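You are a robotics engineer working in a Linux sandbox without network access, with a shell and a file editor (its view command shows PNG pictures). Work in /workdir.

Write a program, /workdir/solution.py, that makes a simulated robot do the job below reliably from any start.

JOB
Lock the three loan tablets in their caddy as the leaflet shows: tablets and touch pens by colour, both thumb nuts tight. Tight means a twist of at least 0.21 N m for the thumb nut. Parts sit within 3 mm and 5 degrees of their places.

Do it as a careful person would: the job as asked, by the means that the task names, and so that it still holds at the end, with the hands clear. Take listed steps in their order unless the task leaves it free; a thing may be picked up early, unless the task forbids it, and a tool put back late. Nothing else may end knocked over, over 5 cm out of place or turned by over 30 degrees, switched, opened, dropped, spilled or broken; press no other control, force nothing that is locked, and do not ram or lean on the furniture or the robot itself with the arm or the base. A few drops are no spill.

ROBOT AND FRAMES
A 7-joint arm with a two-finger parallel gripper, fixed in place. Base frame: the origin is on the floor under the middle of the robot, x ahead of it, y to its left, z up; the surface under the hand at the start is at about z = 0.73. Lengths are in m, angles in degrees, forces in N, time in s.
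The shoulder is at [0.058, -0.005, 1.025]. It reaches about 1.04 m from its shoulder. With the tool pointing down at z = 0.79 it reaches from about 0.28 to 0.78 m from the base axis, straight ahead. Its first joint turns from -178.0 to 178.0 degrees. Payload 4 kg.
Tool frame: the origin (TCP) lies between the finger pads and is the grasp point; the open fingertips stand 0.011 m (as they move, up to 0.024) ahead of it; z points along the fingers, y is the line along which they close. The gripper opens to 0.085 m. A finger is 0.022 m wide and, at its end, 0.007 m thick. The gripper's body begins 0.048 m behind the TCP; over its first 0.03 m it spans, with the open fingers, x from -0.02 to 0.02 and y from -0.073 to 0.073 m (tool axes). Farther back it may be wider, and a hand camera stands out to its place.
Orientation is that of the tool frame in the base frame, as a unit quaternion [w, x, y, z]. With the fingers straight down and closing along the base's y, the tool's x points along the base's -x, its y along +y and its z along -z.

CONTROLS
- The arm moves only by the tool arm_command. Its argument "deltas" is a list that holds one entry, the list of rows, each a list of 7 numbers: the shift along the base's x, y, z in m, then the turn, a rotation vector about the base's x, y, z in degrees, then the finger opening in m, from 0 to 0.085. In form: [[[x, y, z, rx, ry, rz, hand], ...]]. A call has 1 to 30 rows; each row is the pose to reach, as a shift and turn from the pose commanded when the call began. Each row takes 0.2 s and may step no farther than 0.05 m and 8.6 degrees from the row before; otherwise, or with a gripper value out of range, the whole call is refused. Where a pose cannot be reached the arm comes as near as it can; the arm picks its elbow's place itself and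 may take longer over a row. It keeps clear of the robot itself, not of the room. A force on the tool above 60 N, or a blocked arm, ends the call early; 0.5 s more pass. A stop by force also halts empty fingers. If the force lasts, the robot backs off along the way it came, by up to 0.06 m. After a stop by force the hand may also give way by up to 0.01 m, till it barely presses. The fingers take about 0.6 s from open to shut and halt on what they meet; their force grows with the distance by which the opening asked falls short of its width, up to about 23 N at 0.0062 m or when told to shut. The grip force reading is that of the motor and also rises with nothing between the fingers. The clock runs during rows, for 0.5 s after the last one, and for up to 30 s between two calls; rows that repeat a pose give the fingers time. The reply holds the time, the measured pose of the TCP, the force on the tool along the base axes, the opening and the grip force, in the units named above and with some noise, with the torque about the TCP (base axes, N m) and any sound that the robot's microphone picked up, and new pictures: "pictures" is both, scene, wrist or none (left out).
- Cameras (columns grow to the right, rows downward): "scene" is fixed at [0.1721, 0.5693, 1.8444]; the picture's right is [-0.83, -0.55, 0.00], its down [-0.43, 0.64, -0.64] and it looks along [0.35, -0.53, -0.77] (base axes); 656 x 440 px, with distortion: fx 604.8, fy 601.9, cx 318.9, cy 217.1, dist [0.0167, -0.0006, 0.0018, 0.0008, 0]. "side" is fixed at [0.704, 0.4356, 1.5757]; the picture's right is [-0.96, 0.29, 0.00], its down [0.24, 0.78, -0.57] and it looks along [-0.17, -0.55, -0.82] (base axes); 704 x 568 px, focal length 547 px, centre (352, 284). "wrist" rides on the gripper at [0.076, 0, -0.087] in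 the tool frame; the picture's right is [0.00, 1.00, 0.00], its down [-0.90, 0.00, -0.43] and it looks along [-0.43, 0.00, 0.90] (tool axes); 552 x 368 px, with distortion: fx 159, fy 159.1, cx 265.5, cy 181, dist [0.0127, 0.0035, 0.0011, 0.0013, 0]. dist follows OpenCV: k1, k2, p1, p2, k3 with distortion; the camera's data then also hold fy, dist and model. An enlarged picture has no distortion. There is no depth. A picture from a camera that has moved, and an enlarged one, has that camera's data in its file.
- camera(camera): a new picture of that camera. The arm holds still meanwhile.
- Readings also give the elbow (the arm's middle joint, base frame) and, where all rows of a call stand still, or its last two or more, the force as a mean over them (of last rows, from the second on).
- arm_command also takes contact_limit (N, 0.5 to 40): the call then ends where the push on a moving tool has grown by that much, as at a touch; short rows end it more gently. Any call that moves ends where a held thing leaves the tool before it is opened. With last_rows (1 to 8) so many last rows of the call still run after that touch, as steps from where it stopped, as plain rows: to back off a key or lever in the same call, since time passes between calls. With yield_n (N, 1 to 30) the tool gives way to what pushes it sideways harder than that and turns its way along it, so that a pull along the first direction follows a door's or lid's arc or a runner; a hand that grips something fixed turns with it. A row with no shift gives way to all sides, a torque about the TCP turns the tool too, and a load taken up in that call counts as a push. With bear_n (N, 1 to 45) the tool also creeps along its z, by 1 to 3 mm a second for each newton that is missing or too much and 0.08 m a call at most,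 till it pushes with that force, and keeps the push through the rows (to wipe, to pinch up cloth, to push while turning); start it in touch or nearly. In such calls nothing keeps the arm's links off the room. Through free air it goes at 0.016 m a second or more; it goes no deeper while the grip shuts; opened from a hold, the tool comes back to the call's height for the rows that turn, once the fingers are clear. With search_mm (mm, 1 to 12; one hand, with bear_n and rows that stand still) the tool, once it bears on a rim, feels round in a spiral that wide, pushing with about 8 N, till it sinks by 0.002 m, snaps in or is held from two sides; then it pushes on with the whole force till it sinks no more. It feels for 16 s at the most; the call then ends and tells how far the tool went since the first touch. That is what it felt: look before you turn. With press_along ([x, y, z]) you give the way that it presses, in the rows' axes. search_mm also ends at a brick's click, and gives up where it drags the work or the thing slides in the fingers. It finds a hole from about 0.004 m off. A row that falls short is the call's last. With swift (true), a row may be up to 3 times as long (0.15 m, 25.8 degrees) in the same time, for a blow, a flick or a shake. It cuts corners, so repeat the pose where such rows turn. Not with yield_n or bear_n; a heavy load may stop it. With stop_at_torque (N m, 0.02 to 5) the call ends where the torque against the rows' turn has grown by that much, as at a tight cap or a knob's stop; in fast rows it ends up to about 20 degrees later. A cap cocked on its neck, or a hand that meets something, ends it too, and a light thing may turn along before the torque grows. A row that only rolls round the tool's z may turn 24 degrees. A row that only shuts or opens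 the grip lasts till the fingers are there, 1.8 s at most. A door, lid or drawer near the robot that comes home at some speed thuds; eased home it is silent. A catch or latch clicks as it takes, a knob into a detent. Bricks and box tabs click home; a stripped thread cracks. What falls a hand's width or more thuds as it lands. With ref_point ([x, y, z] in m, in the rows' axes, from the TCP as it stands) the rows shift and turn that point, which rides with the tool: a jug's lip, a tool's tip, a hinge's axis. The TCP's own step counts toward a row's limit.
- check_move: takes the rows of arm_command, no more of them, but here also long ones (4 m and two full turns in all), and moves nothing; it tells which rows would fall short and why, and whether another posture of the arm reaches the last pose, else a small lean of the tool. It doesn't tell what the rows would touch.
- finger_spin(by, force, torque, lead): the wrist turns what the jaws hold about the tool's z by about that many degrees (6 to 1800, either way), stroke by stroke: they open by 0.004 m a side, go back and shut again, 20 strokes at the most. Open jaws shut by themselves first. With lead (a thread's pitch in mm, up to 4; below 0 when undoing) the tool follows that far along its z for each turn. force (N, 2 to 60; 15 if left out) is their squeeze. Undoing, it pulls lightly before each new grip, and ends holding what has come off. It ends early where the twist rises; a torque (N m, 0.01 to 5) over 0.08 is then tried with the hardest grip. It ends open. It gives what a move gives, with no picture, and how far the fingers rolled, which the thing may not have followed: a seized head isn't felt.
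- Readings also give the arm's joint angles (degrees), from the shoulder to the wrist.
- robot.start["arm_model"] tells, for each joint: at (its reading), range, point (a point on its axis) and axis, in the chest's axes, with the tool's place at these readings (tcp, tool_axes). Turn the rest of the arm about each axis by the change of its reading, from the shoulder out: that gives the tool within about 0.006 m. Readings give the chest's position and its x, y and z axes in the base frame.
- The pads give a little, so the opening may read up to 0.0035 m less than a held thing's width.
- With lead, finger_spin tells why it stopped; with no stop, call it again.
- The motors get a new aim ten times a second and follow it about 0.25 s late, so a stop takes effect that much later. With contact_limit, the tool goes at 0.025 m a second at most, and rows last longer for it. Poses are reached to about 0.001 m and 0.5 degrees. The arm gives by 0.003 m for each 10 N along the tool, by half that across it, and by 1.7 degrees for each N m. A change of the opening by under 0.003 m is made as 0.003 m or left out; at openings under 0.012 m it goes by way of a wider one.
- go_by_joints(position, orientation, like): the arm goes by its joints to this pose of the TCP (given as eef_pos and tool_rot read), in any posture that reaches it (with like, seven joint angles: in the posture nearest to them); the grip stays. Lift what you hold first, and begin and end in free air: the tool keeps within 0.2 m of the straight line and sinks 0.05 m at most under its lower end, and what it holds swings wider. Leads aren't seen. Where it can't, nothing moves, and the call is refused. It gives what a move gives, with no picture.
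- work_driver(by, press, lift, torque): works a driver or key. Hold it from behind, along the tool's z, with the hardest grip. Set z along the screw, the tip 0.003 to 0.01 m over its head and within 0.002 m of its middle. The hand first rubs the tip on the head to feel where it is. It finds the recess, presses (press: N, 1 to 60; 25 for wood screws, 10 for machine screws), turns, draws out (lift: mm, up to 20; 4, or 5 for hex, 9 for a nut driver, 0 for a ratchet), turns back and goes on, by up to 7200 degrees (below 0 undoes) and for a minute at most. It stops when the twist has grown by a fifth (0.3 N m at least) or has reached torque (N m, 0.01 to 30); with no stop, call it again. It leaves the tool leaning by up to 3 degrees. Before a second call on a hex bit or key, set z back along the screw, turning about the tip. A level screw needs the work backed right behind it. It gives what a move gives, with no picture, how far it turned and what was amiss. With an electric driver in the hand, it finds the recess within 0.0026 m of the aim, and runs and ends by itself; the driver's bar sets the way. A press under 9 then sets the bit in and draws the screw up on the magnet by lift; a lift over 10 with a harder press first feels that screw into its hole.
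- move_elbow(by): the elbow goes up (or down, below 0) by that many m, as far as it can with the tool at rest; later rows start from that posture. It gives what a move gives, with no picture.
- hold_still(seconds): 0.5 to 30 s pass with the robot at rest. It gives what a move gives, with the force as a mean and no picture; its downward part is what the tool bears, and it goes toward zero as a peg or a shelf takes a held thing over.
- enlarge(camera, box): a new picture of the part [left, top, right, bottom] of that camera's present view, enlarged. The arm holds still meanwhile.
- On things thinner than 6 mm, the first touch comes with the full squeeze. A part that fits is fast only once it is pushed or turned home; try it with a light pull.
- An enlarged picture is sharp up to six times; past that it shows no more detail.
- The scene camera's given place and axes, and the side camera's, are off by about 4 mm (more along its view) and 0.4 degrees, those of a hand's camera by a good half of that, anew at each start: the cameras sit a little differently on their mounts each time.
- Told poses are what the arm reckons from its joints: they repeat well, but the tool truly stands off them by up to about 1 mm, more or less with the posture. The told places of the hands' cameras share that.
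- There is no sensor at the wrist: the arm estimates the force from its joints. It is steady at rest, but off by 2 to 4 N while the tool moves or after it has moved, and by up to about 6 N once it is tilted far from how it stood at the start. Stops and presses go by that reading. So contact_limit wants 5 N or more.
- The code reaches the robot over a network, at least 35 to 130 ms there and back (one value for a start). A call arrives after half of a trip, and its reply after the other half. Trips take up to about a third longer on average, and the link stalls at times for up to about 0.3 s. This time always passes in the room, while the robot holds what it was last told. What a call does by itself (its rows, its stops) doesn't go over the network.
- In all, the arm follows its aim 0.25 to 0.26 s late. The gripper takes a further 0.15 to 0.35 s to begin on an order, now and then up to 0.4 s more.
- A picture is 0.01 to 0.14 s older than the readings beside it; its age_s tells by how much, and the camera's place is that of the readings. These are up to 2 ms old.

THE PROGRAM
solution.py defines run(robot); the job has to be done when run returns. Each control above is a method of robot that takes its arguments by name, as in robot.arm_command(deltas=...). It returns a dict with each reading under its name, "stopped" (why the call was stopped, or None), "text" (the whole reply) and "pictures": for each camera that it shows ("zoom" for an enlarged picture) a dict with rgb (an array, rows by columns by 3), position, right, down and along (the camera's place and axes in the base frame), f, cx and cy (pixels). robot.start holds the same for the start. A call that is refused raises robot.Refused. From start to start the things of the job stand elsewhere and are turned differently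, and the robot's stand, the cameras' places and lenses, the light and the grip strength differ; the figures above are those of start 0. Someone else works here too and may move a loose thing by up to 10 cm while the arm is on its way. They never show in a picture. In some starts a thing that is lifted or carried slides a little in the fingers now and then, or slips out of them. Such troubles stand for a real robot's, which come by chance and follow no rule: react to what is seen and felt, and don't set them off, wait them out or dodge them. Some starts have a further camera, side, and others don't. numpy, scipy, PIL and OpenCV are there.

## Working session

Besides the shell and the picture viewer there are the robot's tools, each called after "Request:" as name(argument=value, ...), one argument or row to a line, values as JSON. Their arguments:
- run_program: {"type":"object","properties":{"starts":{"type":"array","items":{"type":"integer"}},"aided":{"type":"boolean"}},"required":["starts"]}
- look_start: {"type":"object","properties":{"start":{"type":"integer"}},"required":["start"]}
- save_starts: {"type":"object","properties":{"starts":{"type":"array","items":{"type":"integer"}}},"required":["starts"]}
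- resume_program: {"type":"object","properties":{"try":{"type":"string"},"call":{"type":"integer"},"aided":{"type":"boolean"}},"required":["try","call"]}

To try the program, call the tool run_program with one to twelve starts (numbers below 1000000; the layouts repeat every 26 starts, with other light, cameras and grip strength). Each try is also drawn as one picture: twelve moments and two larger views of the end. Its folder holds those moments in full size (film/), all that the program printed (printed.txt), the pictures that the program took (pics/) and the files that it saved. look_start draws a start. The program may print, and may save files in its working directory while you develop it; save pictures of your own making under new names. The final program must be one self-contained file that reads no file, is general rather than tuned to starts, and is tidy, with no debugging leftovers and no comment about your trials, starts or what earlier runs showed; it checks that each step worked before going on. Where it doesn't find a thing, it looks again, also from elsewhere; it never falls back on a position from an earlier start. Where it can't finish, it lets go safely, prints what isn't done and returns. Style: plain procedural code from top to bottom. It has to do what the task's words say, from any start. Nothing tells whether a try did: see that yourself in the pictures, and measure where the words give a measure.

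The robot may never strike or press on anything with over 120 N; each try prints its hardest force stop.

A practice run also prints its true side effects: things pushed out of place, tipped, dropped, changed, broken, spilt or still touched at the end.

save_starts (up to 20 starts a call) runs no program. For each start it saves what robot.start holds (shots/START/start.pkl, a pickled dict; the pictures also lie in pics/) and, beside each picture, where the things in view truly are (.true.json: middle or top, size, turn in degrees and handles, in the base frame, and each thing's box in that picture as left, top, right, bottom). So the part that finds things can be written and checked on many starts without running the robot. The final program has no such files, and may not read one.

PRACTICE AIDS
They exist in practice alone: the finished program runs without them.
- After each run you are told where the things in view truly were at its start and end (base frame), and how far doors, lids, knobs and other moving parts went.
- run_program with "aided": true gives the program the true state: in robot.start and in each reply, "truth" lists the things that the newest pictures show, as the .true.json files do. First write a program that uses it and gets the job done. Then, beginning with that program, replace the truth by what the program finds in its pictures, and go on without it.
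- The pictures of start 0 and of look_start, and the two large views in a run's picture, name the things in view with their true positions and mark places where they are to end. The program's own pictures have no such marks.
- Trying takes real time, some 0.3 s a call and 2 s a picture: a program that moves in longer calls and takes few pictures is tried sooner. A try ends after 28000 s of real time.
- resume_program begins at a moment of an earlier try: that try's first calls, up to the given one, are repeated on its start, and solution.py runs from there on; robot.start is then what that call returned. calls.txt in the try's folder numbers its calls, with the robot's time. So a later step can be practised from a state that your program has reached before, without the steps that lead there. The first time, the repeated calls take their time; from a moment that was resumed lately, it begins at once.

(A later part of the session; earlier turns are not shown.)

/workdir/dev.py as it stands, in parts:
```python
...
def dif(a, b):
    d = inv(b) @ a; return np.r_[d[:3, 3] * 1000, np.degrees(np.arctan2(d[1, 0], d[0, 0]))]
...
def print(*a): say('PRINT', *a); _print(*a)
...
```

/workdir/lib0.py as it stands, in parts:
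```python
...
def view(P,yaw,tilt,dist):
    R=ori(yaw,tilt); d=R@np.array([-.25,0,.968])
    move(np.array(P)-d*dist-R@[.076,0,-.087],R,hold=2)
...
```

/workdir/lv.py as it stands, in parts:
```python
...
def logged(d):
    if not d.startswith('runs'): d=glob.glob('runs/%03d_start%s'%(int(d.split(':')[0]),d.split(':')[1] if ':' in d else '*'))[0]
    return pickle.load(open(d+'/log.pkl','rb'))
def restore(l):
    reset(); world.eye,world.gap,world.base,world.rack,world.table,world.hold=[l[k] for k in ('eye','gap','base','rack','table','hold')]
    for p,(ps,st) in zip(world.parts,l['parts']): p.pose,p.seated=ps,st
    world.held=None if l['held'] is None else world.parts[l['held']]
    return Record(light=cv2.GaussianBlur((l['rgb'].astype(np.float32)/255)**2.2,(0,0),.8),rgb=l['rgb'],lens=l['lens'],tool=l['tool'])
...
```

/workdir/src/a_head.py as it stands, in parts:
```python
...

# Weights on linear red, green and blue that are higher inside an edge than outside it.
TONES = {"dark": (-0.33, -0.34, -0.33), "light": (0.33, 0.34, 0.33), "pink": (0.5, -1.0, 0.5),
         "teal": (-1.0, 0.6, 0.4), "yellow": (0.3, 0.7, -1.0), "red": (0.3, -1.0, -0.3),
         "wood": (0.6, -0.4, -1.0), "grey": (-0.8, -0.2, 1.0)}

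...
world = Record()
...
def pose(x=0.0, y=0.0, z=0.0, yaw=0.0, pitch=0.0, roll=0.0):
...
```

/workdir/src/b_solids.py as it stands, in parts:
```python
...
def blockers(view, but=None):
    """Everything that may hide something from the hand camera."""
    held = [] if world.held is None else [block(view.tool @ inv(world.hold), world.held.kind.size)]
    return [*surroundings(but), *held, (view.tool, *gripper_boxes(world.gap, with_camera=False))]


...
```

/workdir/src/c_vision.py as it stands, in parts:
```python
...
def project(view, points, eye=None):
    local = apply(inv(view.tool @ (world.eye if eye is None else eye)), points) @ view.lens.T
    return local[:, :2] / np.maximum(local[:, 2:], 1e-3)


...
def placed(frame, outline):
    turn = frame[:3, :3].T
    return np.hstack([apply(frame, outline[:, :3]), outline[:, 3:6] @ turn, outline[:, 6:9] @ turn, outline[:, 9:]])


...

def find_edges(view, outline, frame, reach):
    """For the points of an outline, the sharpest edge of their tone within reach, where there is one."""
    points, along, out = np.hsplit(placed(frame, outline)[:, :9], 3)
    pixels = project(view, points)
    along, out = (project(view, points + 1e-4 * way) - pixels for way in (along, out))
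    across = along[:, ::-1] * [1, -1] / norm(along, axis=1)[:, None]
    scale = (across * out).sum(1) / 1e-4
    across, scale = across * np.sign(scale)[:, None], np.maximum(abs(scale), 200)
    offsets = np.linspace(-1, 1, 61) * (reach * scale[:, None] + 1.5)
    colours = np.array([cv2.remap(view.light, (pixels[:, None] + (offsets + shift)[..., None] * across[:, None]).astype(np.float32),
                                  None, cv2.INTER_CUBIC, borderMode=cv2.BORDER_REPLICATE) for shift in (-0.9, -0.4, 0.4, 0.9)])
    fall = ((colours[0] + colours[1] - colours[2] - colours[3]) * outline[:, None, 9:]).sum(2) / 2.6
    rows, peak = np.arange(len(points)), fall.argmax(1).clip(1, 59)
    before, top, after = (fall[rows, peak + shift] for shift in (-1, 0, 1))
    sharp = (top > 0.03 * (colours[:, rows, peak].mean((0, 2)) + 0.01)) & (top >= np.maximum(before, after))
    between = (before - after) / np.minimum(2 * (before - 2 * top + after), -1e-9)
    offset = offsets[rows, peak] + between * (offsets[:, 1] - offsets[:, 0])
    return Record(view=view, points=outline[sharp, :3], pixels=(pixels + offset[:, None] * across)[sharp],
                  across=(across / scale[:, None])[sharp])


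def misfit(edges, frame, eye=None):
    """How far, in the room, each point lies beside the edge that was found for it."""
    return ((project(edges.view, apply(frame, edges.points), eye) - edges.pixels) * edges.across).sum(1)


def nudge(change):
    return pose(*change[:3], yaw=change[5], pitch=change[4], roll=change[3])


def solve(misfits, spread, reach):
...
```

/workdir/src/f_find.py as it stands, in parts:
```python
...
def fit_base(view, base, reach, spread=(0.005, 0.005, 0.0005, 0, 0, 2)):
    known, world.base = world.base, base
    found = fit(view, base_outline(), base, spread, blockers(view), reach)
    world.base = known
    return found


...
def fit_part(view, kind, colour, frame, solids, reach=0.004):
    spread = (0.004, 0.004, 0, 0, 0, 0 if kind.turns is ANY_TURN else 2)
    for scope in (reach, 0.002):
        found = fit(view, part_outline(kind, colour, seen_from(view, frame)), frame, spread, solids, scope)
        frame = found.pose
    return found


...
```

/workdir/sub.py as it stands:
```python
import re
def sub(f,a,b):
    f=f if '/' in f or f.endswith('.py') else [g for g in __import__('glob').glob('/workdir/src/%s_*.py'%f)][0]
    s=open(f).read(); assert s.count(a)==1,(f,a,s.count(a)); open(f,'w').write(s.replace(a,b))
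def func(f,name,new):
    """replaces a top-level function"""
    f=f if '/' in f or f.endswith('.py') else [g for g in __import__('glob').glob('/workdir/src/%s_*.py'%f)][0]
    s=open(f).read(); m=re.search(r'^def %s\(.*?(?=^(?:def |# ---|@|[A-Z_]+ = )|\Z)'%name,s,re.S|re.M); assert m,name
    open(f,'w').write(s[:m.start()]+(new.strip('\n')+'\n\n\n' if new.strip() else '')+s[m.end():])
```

```bash
cd /workdir && cat > lg.sh <<'E'
#!/bin/sh
# lg.sh RUN START [from-time] [to-time] [pattern to drop]
awk -v a=${3:-0} -v b=${4:-99999} '$1>=a && $1<=b' /workdir/runs/$(printf %03d $1)_start$2/dev.txt | sed -e 's/  */ /g' -e 's/\[ /[/g' -e 's/ \]/]/g' -e "s/the force on the tool changed by as much as was asked.*/FORCE/" | grep -v "${5:-XXXX}" | cut -c1-200
E
sh lg.sh 24 0 50 9999 "lowered\|held TRUE\|taken\| v[0-9]* "; sh lg.sh 24 0 400
```

```text
 55.0 rack [605.7 15.7 730.5] -0.1 cpu 6.3
 55.0 INSTALL divider None [0. -60.] call 19
 59.0 grip (32, 0.026, -0.018, -7) 0 0 ease 3.3 cpu 1.3
 102.1 wiggled, left 0.1 [0.1, 1.2, -0.1] [-0.03, -0.07, 0.03]
 109.0 slot_in left 0.2
 118.1 INSTALL divider None [0. 60.] call 46
 127.3 grip (32, 0.026, -0.018, -7) 0 0 ease 3.1 cpu 1.7
 168.1 wiggled, left 0.1 [-1.7, 1.8, 1.0] [-0.18, -0.18, -0.0]
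 175.4 slot_in left 0.2
 184.5 INSTALL divider None [0. -20.] call 73
 190.4 grip (24, 0.026, 0, -7) 0 0 ease 3.9 cpu 0.2
 230.2 wiggled, left 0.1 [-1.9, 0.4, 0.3] [-0.03, -0.12, 0.03]
 237.1 slot_in left -0.1
 238.5 SLID #92 divider ['insert', 'insert_plate', 'set_fingers'] z 822 TRUE [-0.9 -1. 0.1] tilt 2 [-0.5, 0.8, 0.3] 0.012
 240.2 SLID #94 divider ['insert', 'insert_plate', 'set_fingers'] z 822 TRUE [-0.9 -0.1 -0.9] tilt 0 [-0.5, 1.0, 0.4] 0.004
 256.8 SLID #102 divider ['insert_plate', 'square_up', 'move'] z 855 TRUE [-0.9 0.1 -14.3] tilt 0 [-2.2, 0.7, -1.0] 0.004
 256.8 SQUARED [0. 0. -0.5] TRUE [-0.9 0.1 -14.3] tilt 0
 261.2 #105 arm_command ['ft_force: [-1.6, 2.1, -0.2]', "stopped in row 9: FORCE
 261.2 slot_in left 32.8
 262.8 SLID #106 divider ['insert_plate', 'square_up', 'move'] z 859 TRUE [-1.7 0.2 -13.6] tilt 3 [-1.5, 1.1, -1.7] 0.004
 267.1 SLID #108 divider ['insert_plate', 'square_up', 'lower'] z 854 TRUE [-0.8 -0.1 -13.1] tilt 0 [-0.3, 0.8, 1.8] 0.004
 267.1 #108 arm_command ['ft_force: [-0.3, 0.8, 1.8]', "stopped in row 10: FORCE
 268.4 SLID #109 divider ['insert_plate', 'square_up', 'set_fingers'] z 854 TRUE [0.1 2.6 -14.] tilt 3 [-0.1, 0.7, 0.6] 0.012
 270.8 SLID #110 divider ['insert_plate', 'square_up', 'move'] z 842 TRUE [-0.8 2.1 -1.1] tilt 3 [-1.0, 1.4, 2.0] 0.012
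 272.8 SLID #112 divider ['insert_plate', 'square_up', 'set_fingers'] z 842 TRUE [-0.7 0.1 -1.1] tilt 0 [-0.9, 1.3, 1.8] 0.004
 274.9 SQUARED [0.2 0. -0.3] TRUE [-0.6 -0. -0.5] tilt 0
 286.4 wiggled, left 0.4 [-0.6, -0.7, -0.9] [0.03, 0.13, 0.25]
 293.4 slot_in left 0.5
 302.3 INSTALL divider None [0. 20.] call 127
 309.0 grip (0, 0.026, -0.012, -18) 0 0 ease 3.6 cpu 0.7
 334.2 SLID #138 divider ['insert', 'travel', 'move'] z 1005 TRUE [-1.9 -0.2 -1.1] tilt 0 [0.1, 2.3, -1.2] 0.004
 348.6 wiggled, left 0.1 [-1.6, 0.6, -1.5] [0.11, -0.06, -0.19]
 355.5 slot_in left 0.8
 357.5 SLID #146 divider ['insert', 'insert_plate', 'set_fingers'] z 822 TRUE [-1.6 1.6 -0.9] tilt 2 [-0.3, 1.0, 0.3] 0.012
 359.2 SLID #148 divider ['insert', 'insert_plate', 'set_fingers'] z 822 TRUE [-1.6 0.6 -1.9] tilt 0 [-0.4, 1.2, 0.2] 0.004
 370.6 SLID #152 divider ['insert_plate', 'square_up', 'set_fingers'] z 841 TRUE [-1.5 2.3 0.2] tilt 3 [-0.6, 0.2, 0.0] 0.012
 373.6 SLID #155 divider ['insert_plate', 'square_up', 'set_fingers'] z 840 TRUE [-0.7 0.7 -0.] tilt 0 [0.1, 0.9, 0.5] 0.004
 375.8 SQUARED [0.1 0. 0.5] TRUE [-0.8 -0. 0.7] tilt 0
 387.2 wiggled, left 0.3 [-0.7, 0.0, -0.2] [0.0, -0.4, -0.22]
 391.9 SLID #161 divider ['insert', 'insert_plate', 'slot_in'] z 832 TRUE [-0.2 0.1 1.4] tilt 3 [-1.5, 0.7, -0.4] 0.004
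 391.9 #161 arm_command ['ft_force: [-1.5, 0.7, -0.4]', "stopped in row 21: FORCE
 391.9 slot_in left 11.5
 393.4 SLID #162 divider ['insert', 'insert_plate', 'set_fingers'] z 833 TRUE [1. 0.3 -12.6] tilt 0 [-1.4, 1.0, 0.1] 0.012
 403.2 #167 arm_command ['ft_force: [-1.0, 2.4, 1.4]', "stopped in row 12: FORCE
 404.8 SLID #168 divider ['insert_plate', 'square_up', 'set_fingers'] z 852 TRUE [1.4 -1.9 -12.3] tilt 3 [-0.8, 2.2, 0.3] 0.012
 407.2 SLID #169 divider ['insert_plate', 'square_up', 'move'] z 840 TRUE [2.4 -2. 0.8] tilt 3 [-1.4, 1.2, -0.8] 0.012
 408.9 SLID #171 divider ['insert_plate', 'square_up', 'set_fingers'] z 841 TRUE [2.3 -0.1 -0.5] tilt 0 [-1.7, 1.3, -0.6] 0.004
 411.1 SQUARED [0.1 0. 0.5] TRUE [2.6 0.7 -0.] tilt 0
 422.6 wiggled, left -0.4 [-1.1, 0.8, -1.2] [-0.0, -0.29, 0.03]
 427.4 SLID #177 divider ['insert', 'insert_plate', 'slot_in'] z 830 TRUE [4.5 0.5 1.7] tilt 7 [-2.3, 1.1, 4.1] 0.004
 429.9 #178 arm_command ['ft_force: [-1.0, 0.8, 0.7]', "stopped in row 9: FORCE
 429.9 slot_in left 7.0
 438.5 SLID #183 divider ['insert_plate', 'square_up', 'move'] z 859 TRUE [4.3 0.2 3.2] tilt 8 [-1.5, 3.2, -0.9] 0.004
 442.2 SLID #184 divider ['insert_plate', 'square_up', 'lower'] z 846 TRUE [4.8 0.7 2.3] tilt 6 [-0.9, 2.3, 1.5] 0.004
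 442.2 #184 arm_command ['ft_force: [-0.9, 2.3, 1.5]', "stopped in row 16: FORCE
 443.6 SLID #185 divider ['insert_plate', 'square_up', 'set_fingers'] z 846 TRUE [1.6 3.1 -5.9] tilt 3 [-1.5, 1.6, 0.0] 0.012
 445.2 SLID #186 divider ['insert_plate', 'square_up', 'move'] z 841 TRUE [2.6 2. -0.7] tilt 3 [-1.0, 1.8, -0.4] 0.012
 446.9 SLID #188 divider ['insert_plate', 'square_up', 'set_fingers'] z 841 TRUE [2.5 -0. -0.9] tilt 0 [-0.9, 1.7, -0.3] 0.004
 449.1 SQUARED [-0.7 0. 0.5] TRUE [1.5 -0.2 -0.4] tilt 0
 460.5 wiggled, left -0.0 [-1.1, 1.7, -0.5] [0.0, -0.06, -0.09]
 465.3 SLID #194 divider ['insert', 'insert_plate', 'slot_in'] z 831 TRUE [3.8 0.5 1.4] tilt 6 [-3.6, 1.3, 4.9] 0.004
 467.7 SLID #195 divider ['insert_plate', 'slot_in', 'lower'] z 828 TRUE [4.5 0.6 2.6] tilt 8 [-3.7, 2.3, 12.1] 0.004
 467.7 slot_in left 7.3
 475.1 PRINT Not done: the arm fell short of its pose
 475.1 END
 403.2 #167 arm_command ['ft_force: [-1.0, 2.4, 1.4]', "stopped in row 12: FORCE
 403.2 lowered, left 11.4 [0.5 -0.] [-0.23, -0.23, 0.01] F [-1.0, 2.4, 1.4] call 167
 404.8 SLID #168 divider ['insert_plate', 'square_up', 'set_fingers'] z 852 TRUE [1.4 -1.9 -12.3] tilt 3 [-0.8, 2.2, 0.3] 0.012
 407.2 SLID #169 divider ['insert_plate', 'square_up', 'move'] z 840 TRUE [2.4 -2. 0.8] tilt 3 [-1.4, 1.2, -0.8] 0.012
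 407.2 v38 divider [1.6 -2.3 0. 1.7] 0.31 TRUE [0.4 0.5 0.] tilt 3
 408.9 SLID #171 divider ['insert_plate', 'square_up', 'set_fingers'] z 841 TRUE [2.3 -0.1 -0.5] tilt 0 [-1.7, 1.3, -0.6] 0.004
 411.1 SQUARED [0.1 0. 0.5] TRUE [2.6 0.7 -0.] tilt 0
 411.1 v39 base [0. -0.1 0.8 -0.] 0.78
 411.1 held TRUE [2.6 0.7 -0.] tilt 0 q [-28.0, 57.2, 2.6, 49.3, -2.0, 73.8, 30.0]
 415.9 lowered, left 0.1 [0. 0.4] [0.34, -0.06, 0.03] F [-1.5, 1.2, -0.9] call 175
 422.6 wiggled, left -0.4 [-1.1, 0.8, -1.2] [-0.0, -0.29, 0.03]
 427.4 SLID #177 divider ['insert', 'insert_plate', 'slot_in'] z 830 TRUE [4.5 0.5 1.7] tilt 7 [-2.3, 1.1, 4.1] 0.004
 429.9 #178 arm_command ['ft_force: [-1.0, 0.8, 0.7]', "stopped in row 9: FORCE
 429.9 lowered, left 7.0 [0.2 -0.] [-0.23, -0.34, 0.03] F [-1.0, 0.8, 0.7] call 178
 429.9 slot_in left 7.0
 431.5 v40 divider [0. 0.1 0. 0.2] 0.00 TRUE [4.9 0.2 10.] tilt 8
 438.5 SLID #183 divider ['insert_plate', 'square_up', 'move'] z 859 TRUE [4.3 0.2 3.2] tilt 8 [-1.5, 3.2, -0.9] 0.004
 442.2 SLID #184 divider ['insert_plate', 'square_up', 'lower'] z 846 TRUE [4.8 0.7 2.3] tilt 6 [-0.9, 2.3, 1.5] 0.004
 442.2 #184 arm_command ['ft_force: [-0.9, 2.3, 1.5]', "stopped in row 16: FORCE
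 442.2 lowered, left 4.9 [0.4 0.4] [-0.0, 0.34, 0.03] F [-0.9, 2.3, 1.5] call 184
 443.6 SLID #185 divider ['insert_plate', 'square_up', 'set_fingers'] z 846 TRUE [1.6 3.1 -5.9] tilt 3 [-1.5, 1.6, 0.0] 0.012
 445.2 SLID #186 divider ['insert_plate', 'square_up', 'move'] z 841 TRUE [2.6 2. -0.7] tilt 3 [-1.0, 1.8, -0.4] 0.012
 445.2 v41 divider [0.1 0.2 0. 0.5] 0.58 TRUE [1.9 2.1 -1.] tilt 3
 446.9 SLID #188 divider ['insert_plate', 'square_up', 'set_fingers'] z 841 TRUE [2.5 -0. -0.9] tilt 0 [-0.9, 1.7, -0.3] 0.004
 449.1 SQUARED [-0.7 0. 0.5] TRUE [1.5 -0.2 -0.4] tilt 0
 449.1 v42 base [0.4 -0. 0.7 0.] 0.78
 449.1 held TRUE [1.5 -0.2 -0.4] tilt 0 q [-28.4, 56.9, 2.2, 49.9, -2.2, 73.3, 30.3]
 453.9 lowered, left 0.1 [0.3 -0.3] [0.0, -0.06, -0.09] F [-0.6, 1.7, -0.4] call 192
 460.5 wiggled, left -0.0 [-1.1, 1.7, -0.5] [0.0, -0.06, -0.09]
 465.3 SLID #194 divider ['insert', 'insert_plate', 'slot_in'] z 831 TRUE [3.8 0.5 1.4] tilt 6 [-3.6, 1.3, 4.9] 0.004
 467.7 SLID #195 divider ['insert_plate', 'slot_in', 'lower'] z 828 TRUE [4.5 0.6 2.6] tilt 8 [-3.7, 2.3, 12.1] 0.004
 467.7 lowered, left 7.3 [0.8 0.1] [-0.34, -0.34, 0.02] F [-3.7, 2.3, 12.1] call 195
 467.7 slot_in left 7.3
 469.9 v43 divider [0. 0. 0. 0.] 0.00 TRUE [5.6 0.3 10.] tilt 8
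 475.1 PRINT Not done: the arm fell short of its pose
 475.1 END
```

```bash
cd /workdir && sh lg.sh 24 3 50 9999 "lowered\|held TRUE\|taken\| v[0-9]* \|wiggled"; sh lg.sh 24 3 590; sh lg.sh 24 5 50 9999 "lowered\|held TRUE\|taken\| v[0-9]* \|wiggled"; sh lg.sh 24 5 490
```

```text
 52.4 rack [605.5 215.5 730.6] -0.1 cpu 7.3
 52.4 INSTALL divider None [0. -60.] call 19
 56.5 grip (32, 0.026, -0.018, -7) 0 180 ease 3.0 cpu 1.6
 103.5 SLID #37 divider ['insert_plate', 'slot_in', 'lower'] z 822 TRUE [-1.5 0.1 -1.3] tilt 0 [0.0, 1.7, -0.4] 0.0041
 103.5 slot_in left 0.1
 112.4 INSTALL divider None [0. 60.] call 45
 118.3 grip (40, 0.026, -0.018, -7) 0 180 ease 3.1 cpu 1.9
 135.6 SLID #54 divider ['install', 'take', 'move'] z 854 TRUE [-1.2 0. -1.6] tilt 7 [-0.2, 2.5, -3.6] 0.0041
 168.3 slot_in left 0.3
 177.8 INSTALL divider None [0. -20.] call 72
 184.8 grip (16, 0.026, -0.006, -7) 0 180 ease 3.9 cpu 0.2
 199.4 SLID #81 divider ['install', 'take', 'move'] z 855 TRUE [-2.3 0. -0.5] tilt 7 [0.5, 0.5, -2.9] 0.0041
 229.9 slot_in left 0.2
 238.5 INSTALL divider None [0. 20.] call 98
 244.3 grip (0, 0.026, -0.012, -18) 0 180 ease 3.6 cpu 0.6
 269.1 SLID #109 divider ['insert', 'travel', 'move'] z 1006 TRUE [-1.6 0.2 -4.] tilt 1 [0.9, 1.2, -1.0] 0.0041
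 274.0 SLID #112 divider ['insert_plate', 'slot_in', 'move'] z 858 TRUE [-1.2 0.2 -4.3] tilt 1 [-0.4, 0.5, -1.3] 0.0041
 290.2 slot_in left 4.4
 299.2 INSTALL tablet pink [0. 40.] call 124
 305.0 grip (-8, 0.03, 0, 0) 180 180 ease 3.2 cpu 0.1
 331.0 SLID #135 tablet ['install', 'take', 'move'] z 1055 TRUE [-2. -0.2 -0.5] tilt 0 [1.1, 1.5, -4.7] 0.0072
 355.6 SLID #142 tablet ['insert_plate', 'slot_in', 'wiggle_down'] z 888 TRUE [-2.8 -0.2 -5.3] tilt 0 [1.3, 0.6, -3.0] 0.0072
 360.3 SLID #143 tablet ['insert', 'insert_plate', 'slot_in'] z 877 TRUE [-2.1 0.1 -4.7] tilt 1 [1.7, 0.4, -2.9] 0.0072
 362.7 SLID #144 tablet ['insert_plate', 'slot_in', 'lower'] z 874 TRUE [-2. 0.5 -5.2] tilt 0 [0.8, -0.3, -1.4] 0.0072
 362.7 #144 arm_command ['ft_force: [0.8, -0.3, -1.4]', "stopped in row 8: FORCE
 362.7 slot_in left 4.6
 369.7 SLID #148 tablet ['insert_plate', 'square_up', 'move'] z 908 TRUE [-2.6 0.3 -5.] tilt 1 [-0.5, -0.8, -2.9] 0.0072
 377.6 SLID #151 tablet ['insert_plate', 'square_up', 'set_fingers'] z 894 TRUE [-1.5 -0.4 -5.2] tilt 0 [0.3, 0.3, -1.2] 0.0159
 379.1 SLID #152 tablet ['insert_plate', 'square_up', 'move'] z 886 TRUE [1.9 -0.6 3.] tilt 0 [-0.3, 1.5, 0.4] 0.0159
 383.0 SLID #155 tablet ['insert_plate', 'square_up', 'move'] z 899 TRUE [-1.8 0.5 -0.3] tilt 0 [0.6, 0.4, -4.2] 0.0072
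 383.0 SQUARED [-4. 0. -3.1] TRUE [-1.8 0.5 -0.3] tilt 0
 387.9 SLID #158 tablet ['insert_plate', 'slot_in', 'lower'] z 891 TRUE [-1.1 -0. -0.5] tilt 2 [0.0, -0.2, -1.9] 0.0072
 401.4 slot_in left 1.5
 413.7 SLID #167 tablet ['insert_plate', 'square_up', 'lower'] z 892 TRUE [-1.5 -0.2 -7.1] tilt 0 [0.8, 0.9, -1.8] 0.0072
 413.7 #167 arm_command ['ft_force: [0.8, 0.9, -1.8]', "stopped in row 14: FORCE
 416.8 SLID #169 tablet ['insert_plate', 'square_up', 'move'] z 889 TRUE [-6.8 1.2 -3.5] tilt 0 [-1.6, -0.1, 0.6] 0.0159
 420.7 SLID #172 tablet ['insert_plate', 'square_up', 'move'] z 901 TRUE [-2.4 0.1 -1.] tilt 0 [0.7, 0.9, -4.6] 0.0072
 420.7 SQUARED [-0.1 0. -0.1] TRUE [-2.4 0.1 -1.] tilt 0
 438.8 slot_in left 0.4
 447.6 INSTALL tablet teal [0. 0.] call 186
 452.7 grip (0, 0.03, 0, 0) 180 180 ease 3.1 cpu 0.0
 475.0 SLID #196 tablet ['install', 'take', 'move'] z 901 TRUE [2.3 -0.8 -0.3] tilt 0 [0.1, 0.5, -5.0] 0.0072
 509.8 #206 arm_command ['ft_force: [-1.1, -0.9, -1.9]', "stopped in row 8: FORCE
 509.8 slot_in left 1.1
 518.2 INSTALL tablet yellow [0. -40.] call 214
 523.4 grip (-8, 0.03, 0, 0) 180 180 ease 3.2 cpu 0.1
 545.7 SLID #224 tablet ['install', 'take', 'move'] z 902 TRUE [2.1 0.4 -1.] tilt 0 [0.1, -1.6, -4.5] 0.0072
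 580.7 slot_in left 0.7
 589.6 INSTALL touch pen pink [-128. 40.] call 242
 597.8 grip (8, 0.01, 0, 0) 30 180 ease 3.7 cpu 1.7
 624.6 SLID #255 touch pen ['insert', 'travel', 'move'] z 1046 TRUE [-1.4 0.3 -1.1] tilt 1 [-0.4, 0.8, -0.8] 0.0087
 649.0 PRINT Not done: it does not sit in its place
 649.0 END
 597.8 v56 touch pen [0.2 -0.2 0. -0.] 1.00 TRUE [-1.1 0.3 -0.6] tilt 0
 597.8 grip (8, 0.01, 0, 0) 30 180 ease 3.7 cpu 1.7
 603.3 v57 touch pen [-0.7 -0.2 0. -0.] 1.00 TRUE [-0.5 0.5 -0.6] tilt 0
 615.8 taken gap 0.0087 hold [-0.6 0. 0.2] q [33.1, 49.6, -6.1, 32.8, 5.9, 81.0, -6.6] call 253
 624.6 SLID #255 touch pen ['insert', 'travel', 'move'] z 1046 TRUE [-1.4 0.3 -1.1] tilt 1 [-0.4, 0.8, -0.8] 0.0087
 628.0 v58 base [-0.1 -0.5 0.6 0.] 0.90
 628.0 held TRUE [-1.5 0.2 -0.3] tilt 1 q [-15.5, 51.4, -1.1, 53.8, 0.0, 66.8, 6.8]
 632.4 lowered, left 0.3 [-0.2 -0.1] [-0.14, -0.15, -0.02] F [-1.0, -0.8, 0.2] call 259
 639.0 wiggled, left -0.6 [-0.3, 0.1, -0.9] [0.34, 0.04, -0.1]
 641.8 lowered, left 0.1 [0.1 0.4] [0.34, 0.04, -0.1] F [1.2, 0.1, 0.1] call 261
 649.0 v59 touch pen [-1.4 1. 0. 0.] 0.42 TRUE [-0.4 -0.1 -0.6] tilt 4
 649.0 v60 base [0.1 0.1 0.1 0.] 0.87
 649.0 PRINT Not done: it does not sit in its place
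 649.0 END
 52.1 rack [655.3 166.2 730.1] 0.1 cpu 6.6
 52.1 INSTALL divider None [0. -60.] call 19
 56.2 grip (32, 0.026, -0.018, -7) 0 0 ease 3.3 cpu 1.3
 106.5 slot_in left 0.3
 108.1 SLID #39 divider ['insert', 'insert_plate', 'set_fingers'] z 822 TRUE [-0.1 -2. -0.1] tilt 2 [-0.2, 1.1, -0.1] 0.012
 110.0 SLID #41 divider ['insert', 'insert_plate', 'set_fingers'] z 822 TRUE [-0.3 0.1 -1.] tilt 0 [-0.2, 0.8, -0.1] 0.004
 121.6 SLID #45 divider ['insert_plate', 'square_up', 'set_fingers'] z 842 TRUE [0. 2.1 -1.1] tilt 3 [0.1, 0.4, -1.3] 0.012
 124.7 SLID #48 divider ['insert_plate', 'square_up', 'set_fingers'] z 841 TRUE [0.2 -0. 0.1] tilt 0 [-0.9, 0.2, -3.0] 0.004
 127.2 SQUARED [-0.3 0. 0.3] TRUE [-0.3 -0.1 0.3] tilt 0
 145.8 slot_in left 0.4
 155.1 INSTALL divider None [0. 60.] call 63
 163.7 grip (32, 0.026, -0.018, -7) 0 0 ease 3.1 cpu 1.3
 211.1 slot_in left 0.1
 220.6 INSTALL divider None [0. -20.] call 90
 226.4 grip (24, 0.026, 0, -7) 0 0 ease 3.9 cpu 0.2
 273.1 slot_in left 0.4
 282.6 INSTALL divider None [0. 20.] call 116
 289.0 grip (0, 0.026, -0.012, -18) 0 0 ease 3.6 cpu 0.7
 318.5 SLID #130 divider ['insert_plate', 'slot_in', 'move'] z 857 TRUE [1. 0.3 -1.6] tilt 3 [-1.7, -1.2, 0.6] 0.004
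 332.2 #133 arm_command ['ft_force: [-1.4, -0.7, 0.1]', "stopped in row 18: FORCE
 332.2 slot_in left 13.8
 333.6 SLID #134 divider ['insert', 'insert_plate', 'set_fingers'] z 834 TRUE [2.8 -0.2 -12.8] tilt 1 [0.0, 0.7, 0.4] 0.012
 340.6 INSTALL tablet pink [0. 40.] call 141
 346.2 grip (16, 0.03, 0, 0) 0 0 ease 4.0 cpu 0.0
 390.6 slot_in left 0.1
 399.5 INSTALL tablet teal [0. 0.] call 167
 404.3 grip (0, 0.03, 0, 0) 0 0 ease 3.9 cpu 0.0
 448.5 slot_in left 0.2
 468.6 SLID #196 tablet ['insert_plate', 'square_up', 'move'] z 900 TRUE [-3.6 -0.4 0.1] tilt 0 [-1.0, 0.4, -4.6] 0.0072
 468.6 SQUARED [-2.2 0. 0.1] TRUE [-3.6 -0.4 0.1] tilt 0
 487.3 slot_in left 0.8
 496.0 INSTALL tablet yellow [0. -40.] call 210
 501.5 grip (16, 0.03, 0, 0) 0 0 ease 4.0 cpu 0.0
 528.5 PRINT Not done: the base is no longer where it was
 528.5 END
 496.0 v48 tablet [-2.5 0.1 0. 0.1] 0.97 TRUE [-0.5 -1. -0.1] tilt 0
 496.0 v49 base [-1.5 -0. 0.5 0.] 0.83
 496.0 INSTALL tablet yellow [0. -40.] call 210
 501.5 v50 tablet [0.3 0.2 0. -0.1] 0.90 TRUE [-0.6 -1.4 -0.1] tilt 0
 501.5 grip (16, 0.03, 0, 0) 0 0 ease 4.0 cpu 0.0
 505.2 v51 tablet [0.1 -0.2 0. 0.] 0.89 TRUE [-0.7 -1.3 -0.1] tilt 0
 519.7 taken gap 0.0072 hold [0.3 0. -0.4] q [22.3, 31.6, 7.9, 64.3, 0.4, 69.0, -16.1] call 220
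 528.5 v52 base [0. 0. 0. 0.] 0.00
 528.5 held TRUE [0.4 -0.2 -0.9] tilt 0 q [-18.4, 43.0, 6.7, 71.1, -11.7, 51.4, 23.0]
 528.5 PRINT Not done: the base is no longer where it was
 528.5 END
```

```bash
cd /workdir && sh lg.sh 24 0 230 400 | grep " v[0-9]* div"; sh lg.sh 24 3 299 460 | grep " v[0-9]* tab"; python3 lv.py 24:0/24,33,38+24:3/34,35,37+24:5/52+24:3/59 4 330
```

```text
 238.5 v23 divider [-0. -0.9 0. 0.2] 0.44 TRUE [-0.8 0.1 0.] tilt 2
 252.9 v24 divider [-0. 0.3 0. -0.7] 0.73 TRUE [-0.8 -0.1 -1.] tilt 0
 270.8 v26 divider [0. 0.4 0. 0.3] 0.75 TRUE [-0.7 1.9 -1.] tilt 3
 295.0 v28 divider [0. 0.1 0. -0.3] 0.91 TRUE [-0.7 0. -1.] tilt 0
 302.3 v29 divider [-0.4 -0. 0. -0.1] 1.00 TRUE [-0.4 0.2 -1.] tilt 0
 309.0 v31 divider [-0. -0.4 0. -0.] 1.00 TRUE [-0.8 -0. -1.] tilt 0
 314.4 v32 divider [0.5 0.5 0. -0.1] 0.73 TRUE [-1.4 -0.5 -1.] tilt 0
 357.5 v34 divider [-2.4 3.2 0. -0.4] 0.68 TRUE [-0.6 -1.8 0.] tilt 2
 371.8 v35 divider [0.7 -0. 0. 0.9] 0.35 TRUE [-1.7 2.4 0.] tilt 2
 393.4 v37 divider [-1.2 -0.1 0. -0.] 0.00 TRUE [-1.9 0.3 -1.] tilt 0
 305.0 v32 tablet [-0.7 -0.2 0. 0.] 0.90 TRUE [0.1 0.2 -0.6] tilt 0
 316.7 v33 tablet [-1.2 -0.3 0. -0.1] 0.89 TRUE [1.3 0.5 -0.6] tilt 0
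 364.3 v35 tablet [-0.4 -0.3 0. 0.] 0.50 TRUE [-0.7 0.4 -0.6] tilt 0
 379.1 v36 tablet [2.9 -0.2 0. -0.6] 0.59 TRUE [-2.1 -0.3 -0.6] tilt 0
 402.9 v38 tablet [7.7 0.1 0. 0.1] 0.57 TRUE [-9. 1. -0.6] tilt 0
 416.8 v39 tablet [0.2 0.4 0. -0.] 0.74 TRUE [-2.8 0.5 -0.6] tilt 0
 440.8 v41 tablet [0.3 -0.5 0. -0.2] 0.57 TRUE [-2.6 0.1 -0.6] tilt 0
 447.6 v42 tablet [1. 0.6 0. 0.] 0.89 TRUE [1.3 -0.3 -0.6] tilt 0
 452.7 v44 tablet [0.5 -0.3 0. -0.] 0.90 TRUE [-1. 0.3 -0.6] tilt 0
```

View /workdir/pics/t.png

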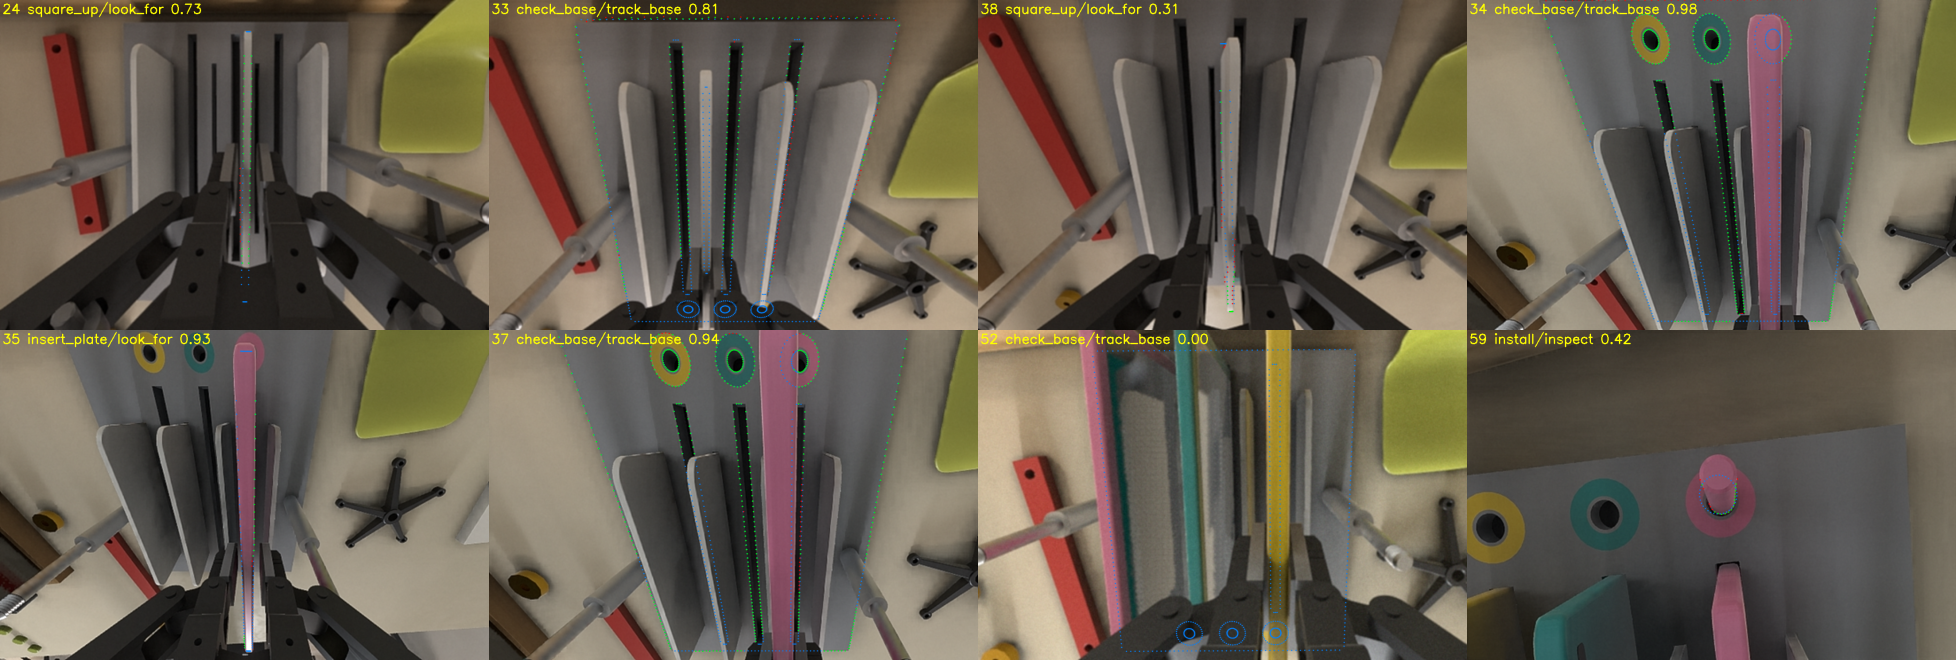

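```bash
cd /workdir && export OMP_NUM_THREADS=1 OPENBLAS_NUM_THREADS=1 && cat > tb.py <<'E'
"""tb.py RUN:START ... : refits the base in all logged views (base assumed still) and parts in inspect/take views"""
from lv import *
for r in sys.argv[1:]:
    L=logged(r); ref=[l for l in L if 'find_rack' in l['tag']][0]['base']; out=[]
    for n,l in enumerate(L):
        if n>6 and 'track_base' in l['tag']:
            v=restore(l); f=fit_base(v,ref,.004)
            out.append([n,l['held'] is not None,*dif(f.pose,ref),f.share,f.support])
    out=np.array(out)
    for h in (0,1):
        o=out[out[:,1]==h]
        print(r,'held' if h else 'free','x',o[:,2].round(1).tolist(),'\n      y',o[:,3].round(1).tolist(),'\n      yaw sd %.2f'%o[:,5].std(),'share',o[:,6].round(2).tolist())
    res={}
    for n,l in enumerate(L):
        if l['tag']=='locate/inspect' or (l['tag'].startswith('take/') or l['tag'].endswith('/take')):
            v=restore(l); p=[p for p in world.parts if not p.seated][0]
            f0=l['fits'][0][2]; f=fit_part(v,p.kind,p.colour,f0,blockers(v,p),.003)
            t=min([t for t in l['truth'] if p.kind.name.split()[-1] in t['name']],key=lambda t:norm(t['centre']-f0[:3,3]))
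            res.setdefault(p.kind.name+' '+l['tag'],[]).append((*((f.pose[:2,3]-t['centre'][:2])*1000).round(1).tolist(),round(float(f.share),2)))
    for k in res: print('   ',k,res[k])
E
python3 tb.py 24:0 24:3 24:5 > /tmp/old.txt; python3 - <<'E'
from sub import *
sub('a','''# Weights on linear red, green and blue that are higher inside an edge than outside it.
TONES = {"dark": (-0.33, -0.34, -0.33), "light": (0.33, 0.34, 0.33), "pink": (0.5, -1.0, 0.5),
         "teal": (-1.0, 0.6, 0.4), "yellow": (0.3, 0.7, -1.0), "red": (0.3, -1.0, -0.3),
         "wood": (0.6, -0.4, -1.0), "grey": (-0.8, -0.2, 1.0)}''','''# Weights on the logarithms of red, green and blue whose sum is higher inside an edge than outside it.
# Those of the colours add up to nought, so that shadows make no edge.
TONES = {"dark": (-0.33, -0.34, -0.33), "light": (0.33, 0.34, 0.33), "pink": (0.5, -1.0, 0.5),
         "teal": (-1.0, 0.6, 0.4), "yellow": (0.3, 0.7, -1.0), "red": (1.0, -0.7, -0.3),
         "wood": (1.0, 0.0, -1.0), "grey": (-1.0, 0.0, 1.0)}''')
func('c','find_edges','''
def find_edges(view, outline, frame, reach):
    """For the points of an outline, the clearest edge of their tone within reach, where there is one."""
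    points, along, out = np.hsplit(placed(frame, outline)[:, :9], 3)
    pixels = project(view, points)
    along, out = (project(view, points + 1e-4 * way) - pixels for way in (along, out))
    across = along[:, ::-1] * [1, -1] / norm(along, axis=1)[:, None]
    scale = (across * out).sum(1) / 1e-4
    across, scale = across * np.sign(scale)[:, None], np.maximum(abs(scale), 200)
    rows = np.arange(len(points))

    def sides(offsets):
        """The colours just inside and just outside of each offset."""
        samples = [cv2.remap(view.light, (pixels[:, None] + (offsets + shift)[..., None] * across[:, None]).astype(np.float32),
                             None, cv2.INTER_CUBIC, borderMode=cv2.BORDER_REPLICATE) for shift in (-0.9, -0.4, 0.4, 0.9)]
        return np.maximum(samples[0] + samples[1], 0) / 2, np.maximum(samples[2] + samples[3], 0) / 2

    # The edge is picked by its tone, and then pinned down where the light changes fastest.
    offsets = np.linspace(-1, 1, 41) * (reach * scale[:, None] + 1.5)
    inside, outside = sides(offsets)
    contrast = (np.log((inside + 0.01) / (outside + 0.01)) * outline[:, None, 9:]).sum(2)
    peak = contrast.argmax(1)
    clear = (contrast[rows, peak] > 0.035) & (peak > 0) & (peak < 40)
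    offsets = offsets[rows, peak][:, None] + np.linspace(-2, 2, 41)
    inside, outside = sides(offsets)
    step = ((inside - outside) * (inside - outside)[:, 20:21]).sum(2)
    offset = offsets[rows, step.argmax(1)]
    return Record(view=view, points=outline[clear, :3], pixels=(pixels + offset[:, None] * across)[clear],
                  across=(across / scale[:, None])[clear])
''')
E
python3 tb.py 24:0 24:3 24:5 > /tmp/new.txt; echo OLD; cat /tmp/old.txt; echo NEW; cat /tmp/new.txt
```

```text
OLD
24:0 free x [0.3, 0.0, 0.0] 
      y [-0.2, 0.1, 0.0] 
      yaw sd 0.01 share [0.9, 0.94, 0.91]
24:0 held x [-0.4, -0.1, 2.4, 0.1, 0.1, 2.4, 2.5, 2.5, 2.9] 
      y [0.1, 0.1, 0.1, -0.0, 0.1, -0.1, 0.0, -0.1, -0.1] 
      yaw sd 0.04 share [0.86, 0.87, 0.86, 0.81, 0.82, 0.79, 0.77, 0.78, 0.79]
    divider locate/inspect [(1.1, 0.1, 1.0), (1.0, 0.1, 1.0), (1.0, -0.1, 1.0), (0.8, 0.1, 1.0)]
    divider take/look_for [(0.1, 0.1, 0.72), (0.5, 0.1, 0.9), (1.0, 0.2, 0.73), (1.3, 0.5, 0.74)]
24:3 free x [-0.0, -0.2, 0.2, 0.1, -0.1, -0.1, -0.2, -0.2] 
      y [0.0, 0.3, 0.2, -0.1, 0.3, 0.3, 0.4, 0.0] 
      yaw sd 0.01 share [0.97, 0.96, 0.95, 0.87, 0.94, 0.93, 0.89, 0.87]
24:3 held x [0.1, 0.2, -0.3, -0.8, -0.8, -0.9, -1.0, -0.6, -0.9, -0.3] 
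      y [0.2, 0.1, 0.0, 0.1, 0.2, 0.1, -0.1, -0.0, 0.3, -0.1] 
      yaw sd 0.03 share [0.95, 0.91, 0.94, 0.93, 0.98, 0.94, 0.96, 0.96, 0.95, 0.9]
    divider locate/inspect [(1.2, -0.0, 1.0), (1.2, -0.2, 1.0), (1.1, -0.0, 1.0), (1.2, -0.1, 1.0)]
    divider take/look_for [(0.7, 0.2, 0.83), (-0.0, 0.2, 0.7), (1.4, 0.2, 0.74), (1.6, 0.3, 0.86)]
    tablet locate/inspect [(-0.1, -0.2, 0.9), (2.2, -0.3, 0.89), (2.4, 0.4, 0.87)]
    tablet take/look_for [(-1.3, -0.5, 0.88), (2.0, -0.4, 0.9), (2.1, 0.3, 0.93)]
    touch pen locate/inspect [(1.1, -0.3, 1.0)]
    touch pen take/look_for [(0.5, -0.5, 1.0)]
24:5 free x [0.2, 0.5, 0.3, 0.4, 0.5, 0.4] 
      y [0.1, 0.1, 0.1, 0.1, 0.2, 0.2] 
      yaw sd 0.02 share [0.92, 0.9, 0.9, 0.79, 0.86, 0.83]
24:5 held x [2.6, 2.4, 2.6, 2.2, 1.6, 2.2, 2.1, 1.9, 0.0] 
      y [0.1, 0.0, 0.2, 0.1, -0.0, 0.3, 0.0, 0.2, 0.0] 
      yaw sd 0.02 share [0.86, 0.83, 0.84, 0.82, 0.77, 0.8, 0.82, 0.82, 0.0]
    divider locate/inspect [(0.2, 0.8, 1.0), (-0.1, 0.9, 1.0), (-0.1, 0.9, 1.0), (-0.0, 0.9, 1.0)]
    divider take/look_for [(-0.3, 1.0, 0.63), (0.1, 1.1, 0.71), (0.1, 0.9, 0.7), (-0.1, 0.9, 0.68)]
    tablet locate/inspect [(0.5, 1.1, 0.88), (0.5, 1.0, 0.97), (0.6, 1.4, 0.9)]
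    tablet take/look_for [(0.5, 0.6, 0.9), (0.7, 0.6, 0.94), (0.7, 1.3, 0.9)]
NEW
24:0 free x [0.3, -0.0, -0.1] 
      y [-0.1, 0.0, 0.1] 
      yaw sd 0.01 share [0.99, 0.99, 0.99]
24:0 held x [-0.1, -0.2, 0.0, 0.1, 0.1, 0.8, 0.8, 0.8, 1.1] 
      y [0.1, 0.1, 0.1, 0.0, 0.1, -0.0, 0.0, -0.1, -0.1] 
      yaw sd 0.02 share [0.98, 0.98, 0.94, 0.94, 0.99, 0.75, 0.95, 0.89, 0.93]
    divider locate/inspect [(1.1, 0.1, 1.0), (0.9, 0.1, 1.0), (1.0, -0.1, 1.0), (0.8, 0.0, 1.0)]
    divider take/look_for [(0.1, 0.1, 0.64), (0.7, 0.1, 0.86), (0.9, 0.2, 0.67), (1.4, 0.5, 0.73)]
24:3 free x [-0.0, -0.2, 0.2, 0.1, -0.1, -0.1, -0.2, -0.2] 
      y [0.0, 0.3, 0.2, -0.1, 0.3, 0.3, 0.4, -0.0] 
      yaw sd 0.02 share [1.0, 1.0, 0.98, 0.89, 0.97, 0.97, 0.94, 0.96]
24:3 held x [0.1, 0.1, -0.3, -0.8, -0.8, -0.9, -1.0, -0.7, -0.9, -0.3] 
      y [0.2, 0.1, 0.0, 0.0, 0.1, 0.1, -0.1, -0.0, 0.3, -0.1] 
      yaw sd 0.03 share [0.97, 0.97, 0.99, 0.92, 0.98, 0.92, 0.95, 0.99, 0.94, 0.99]
    divider locate/inspect [(1.2, -0.0, 1.0), (1.1, -0.2, 1.0), (1.1, -0.0, 1.0), (1.2, -0.0, 1.0)]
    divider take/look_for [(0.7, 0.2, 0.78), (-0.0, 0.2, 0.7), (1.4, 0.3, 0.67), (1.6, 0.3, 0.86)]
    tablet locate/inspect [(2.1, -0.3, 0.86), (2.3, -0.4, 0.87), (1.2, 0.2, 0.89)]
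    tablet take/look_for [(-1.3, -0.8, 0.82), (-1.4, -0.7, 0.69), (0.4, -0.1, 0.69)]
    touch pen locate/inspect [(1.1, -0.3, 1.0)]
    touch pen take/look_for [(0.5, -0.5, 1.0)]
24:5 free x [0.1, 0.3, 0.3, 0.3, 0.2, 0.1] 
      y [0.1, 0.0, 0.1, 0.1, 0.0, 0.1] 
      yaw sd 0.01 share [0.98, 0.97, 0.95, 0.86, 0.94, 0.9]
24:5 held x [-0.1, -0.2, 0.1, -0.1, 0.1, 0.2, 0.1, 0.1, 0.0] 
      y [0.1, 0.1, 0.1, 0.1, -0.0, 0.2, 0.1, 0.3, 0.0] 
      yaw sd 0.01 share [0.94, 0.92, 0.91, 0.86, 0.79, 0.94, 0.94, 0.89, 0.0]
    divider locate/inspect [(0.1, 0.8, 1.0), (-0.1, 1.0, 1.0), (-0.0, 0.9, 1.0), (-0.0, 0.9, 1.0)]
    divider take/look_for [(-0.3, 1.0, 0.64), (-0.2, 1.1, 0.7), (0.1, 0.9, 0.71), (-0.1, 0.9, 0.68)]
    tablet locate/inspect [(0.7, 1.2, 0.78), (0.7, 1.0, 0.96), (-0.9, 1.4, 0.8)]
    tablet take/look_for [(0.7, 0.6, 0.78), (0.3, 0.6, 0.8), (-0.8, 1.2, 0.78)]
```

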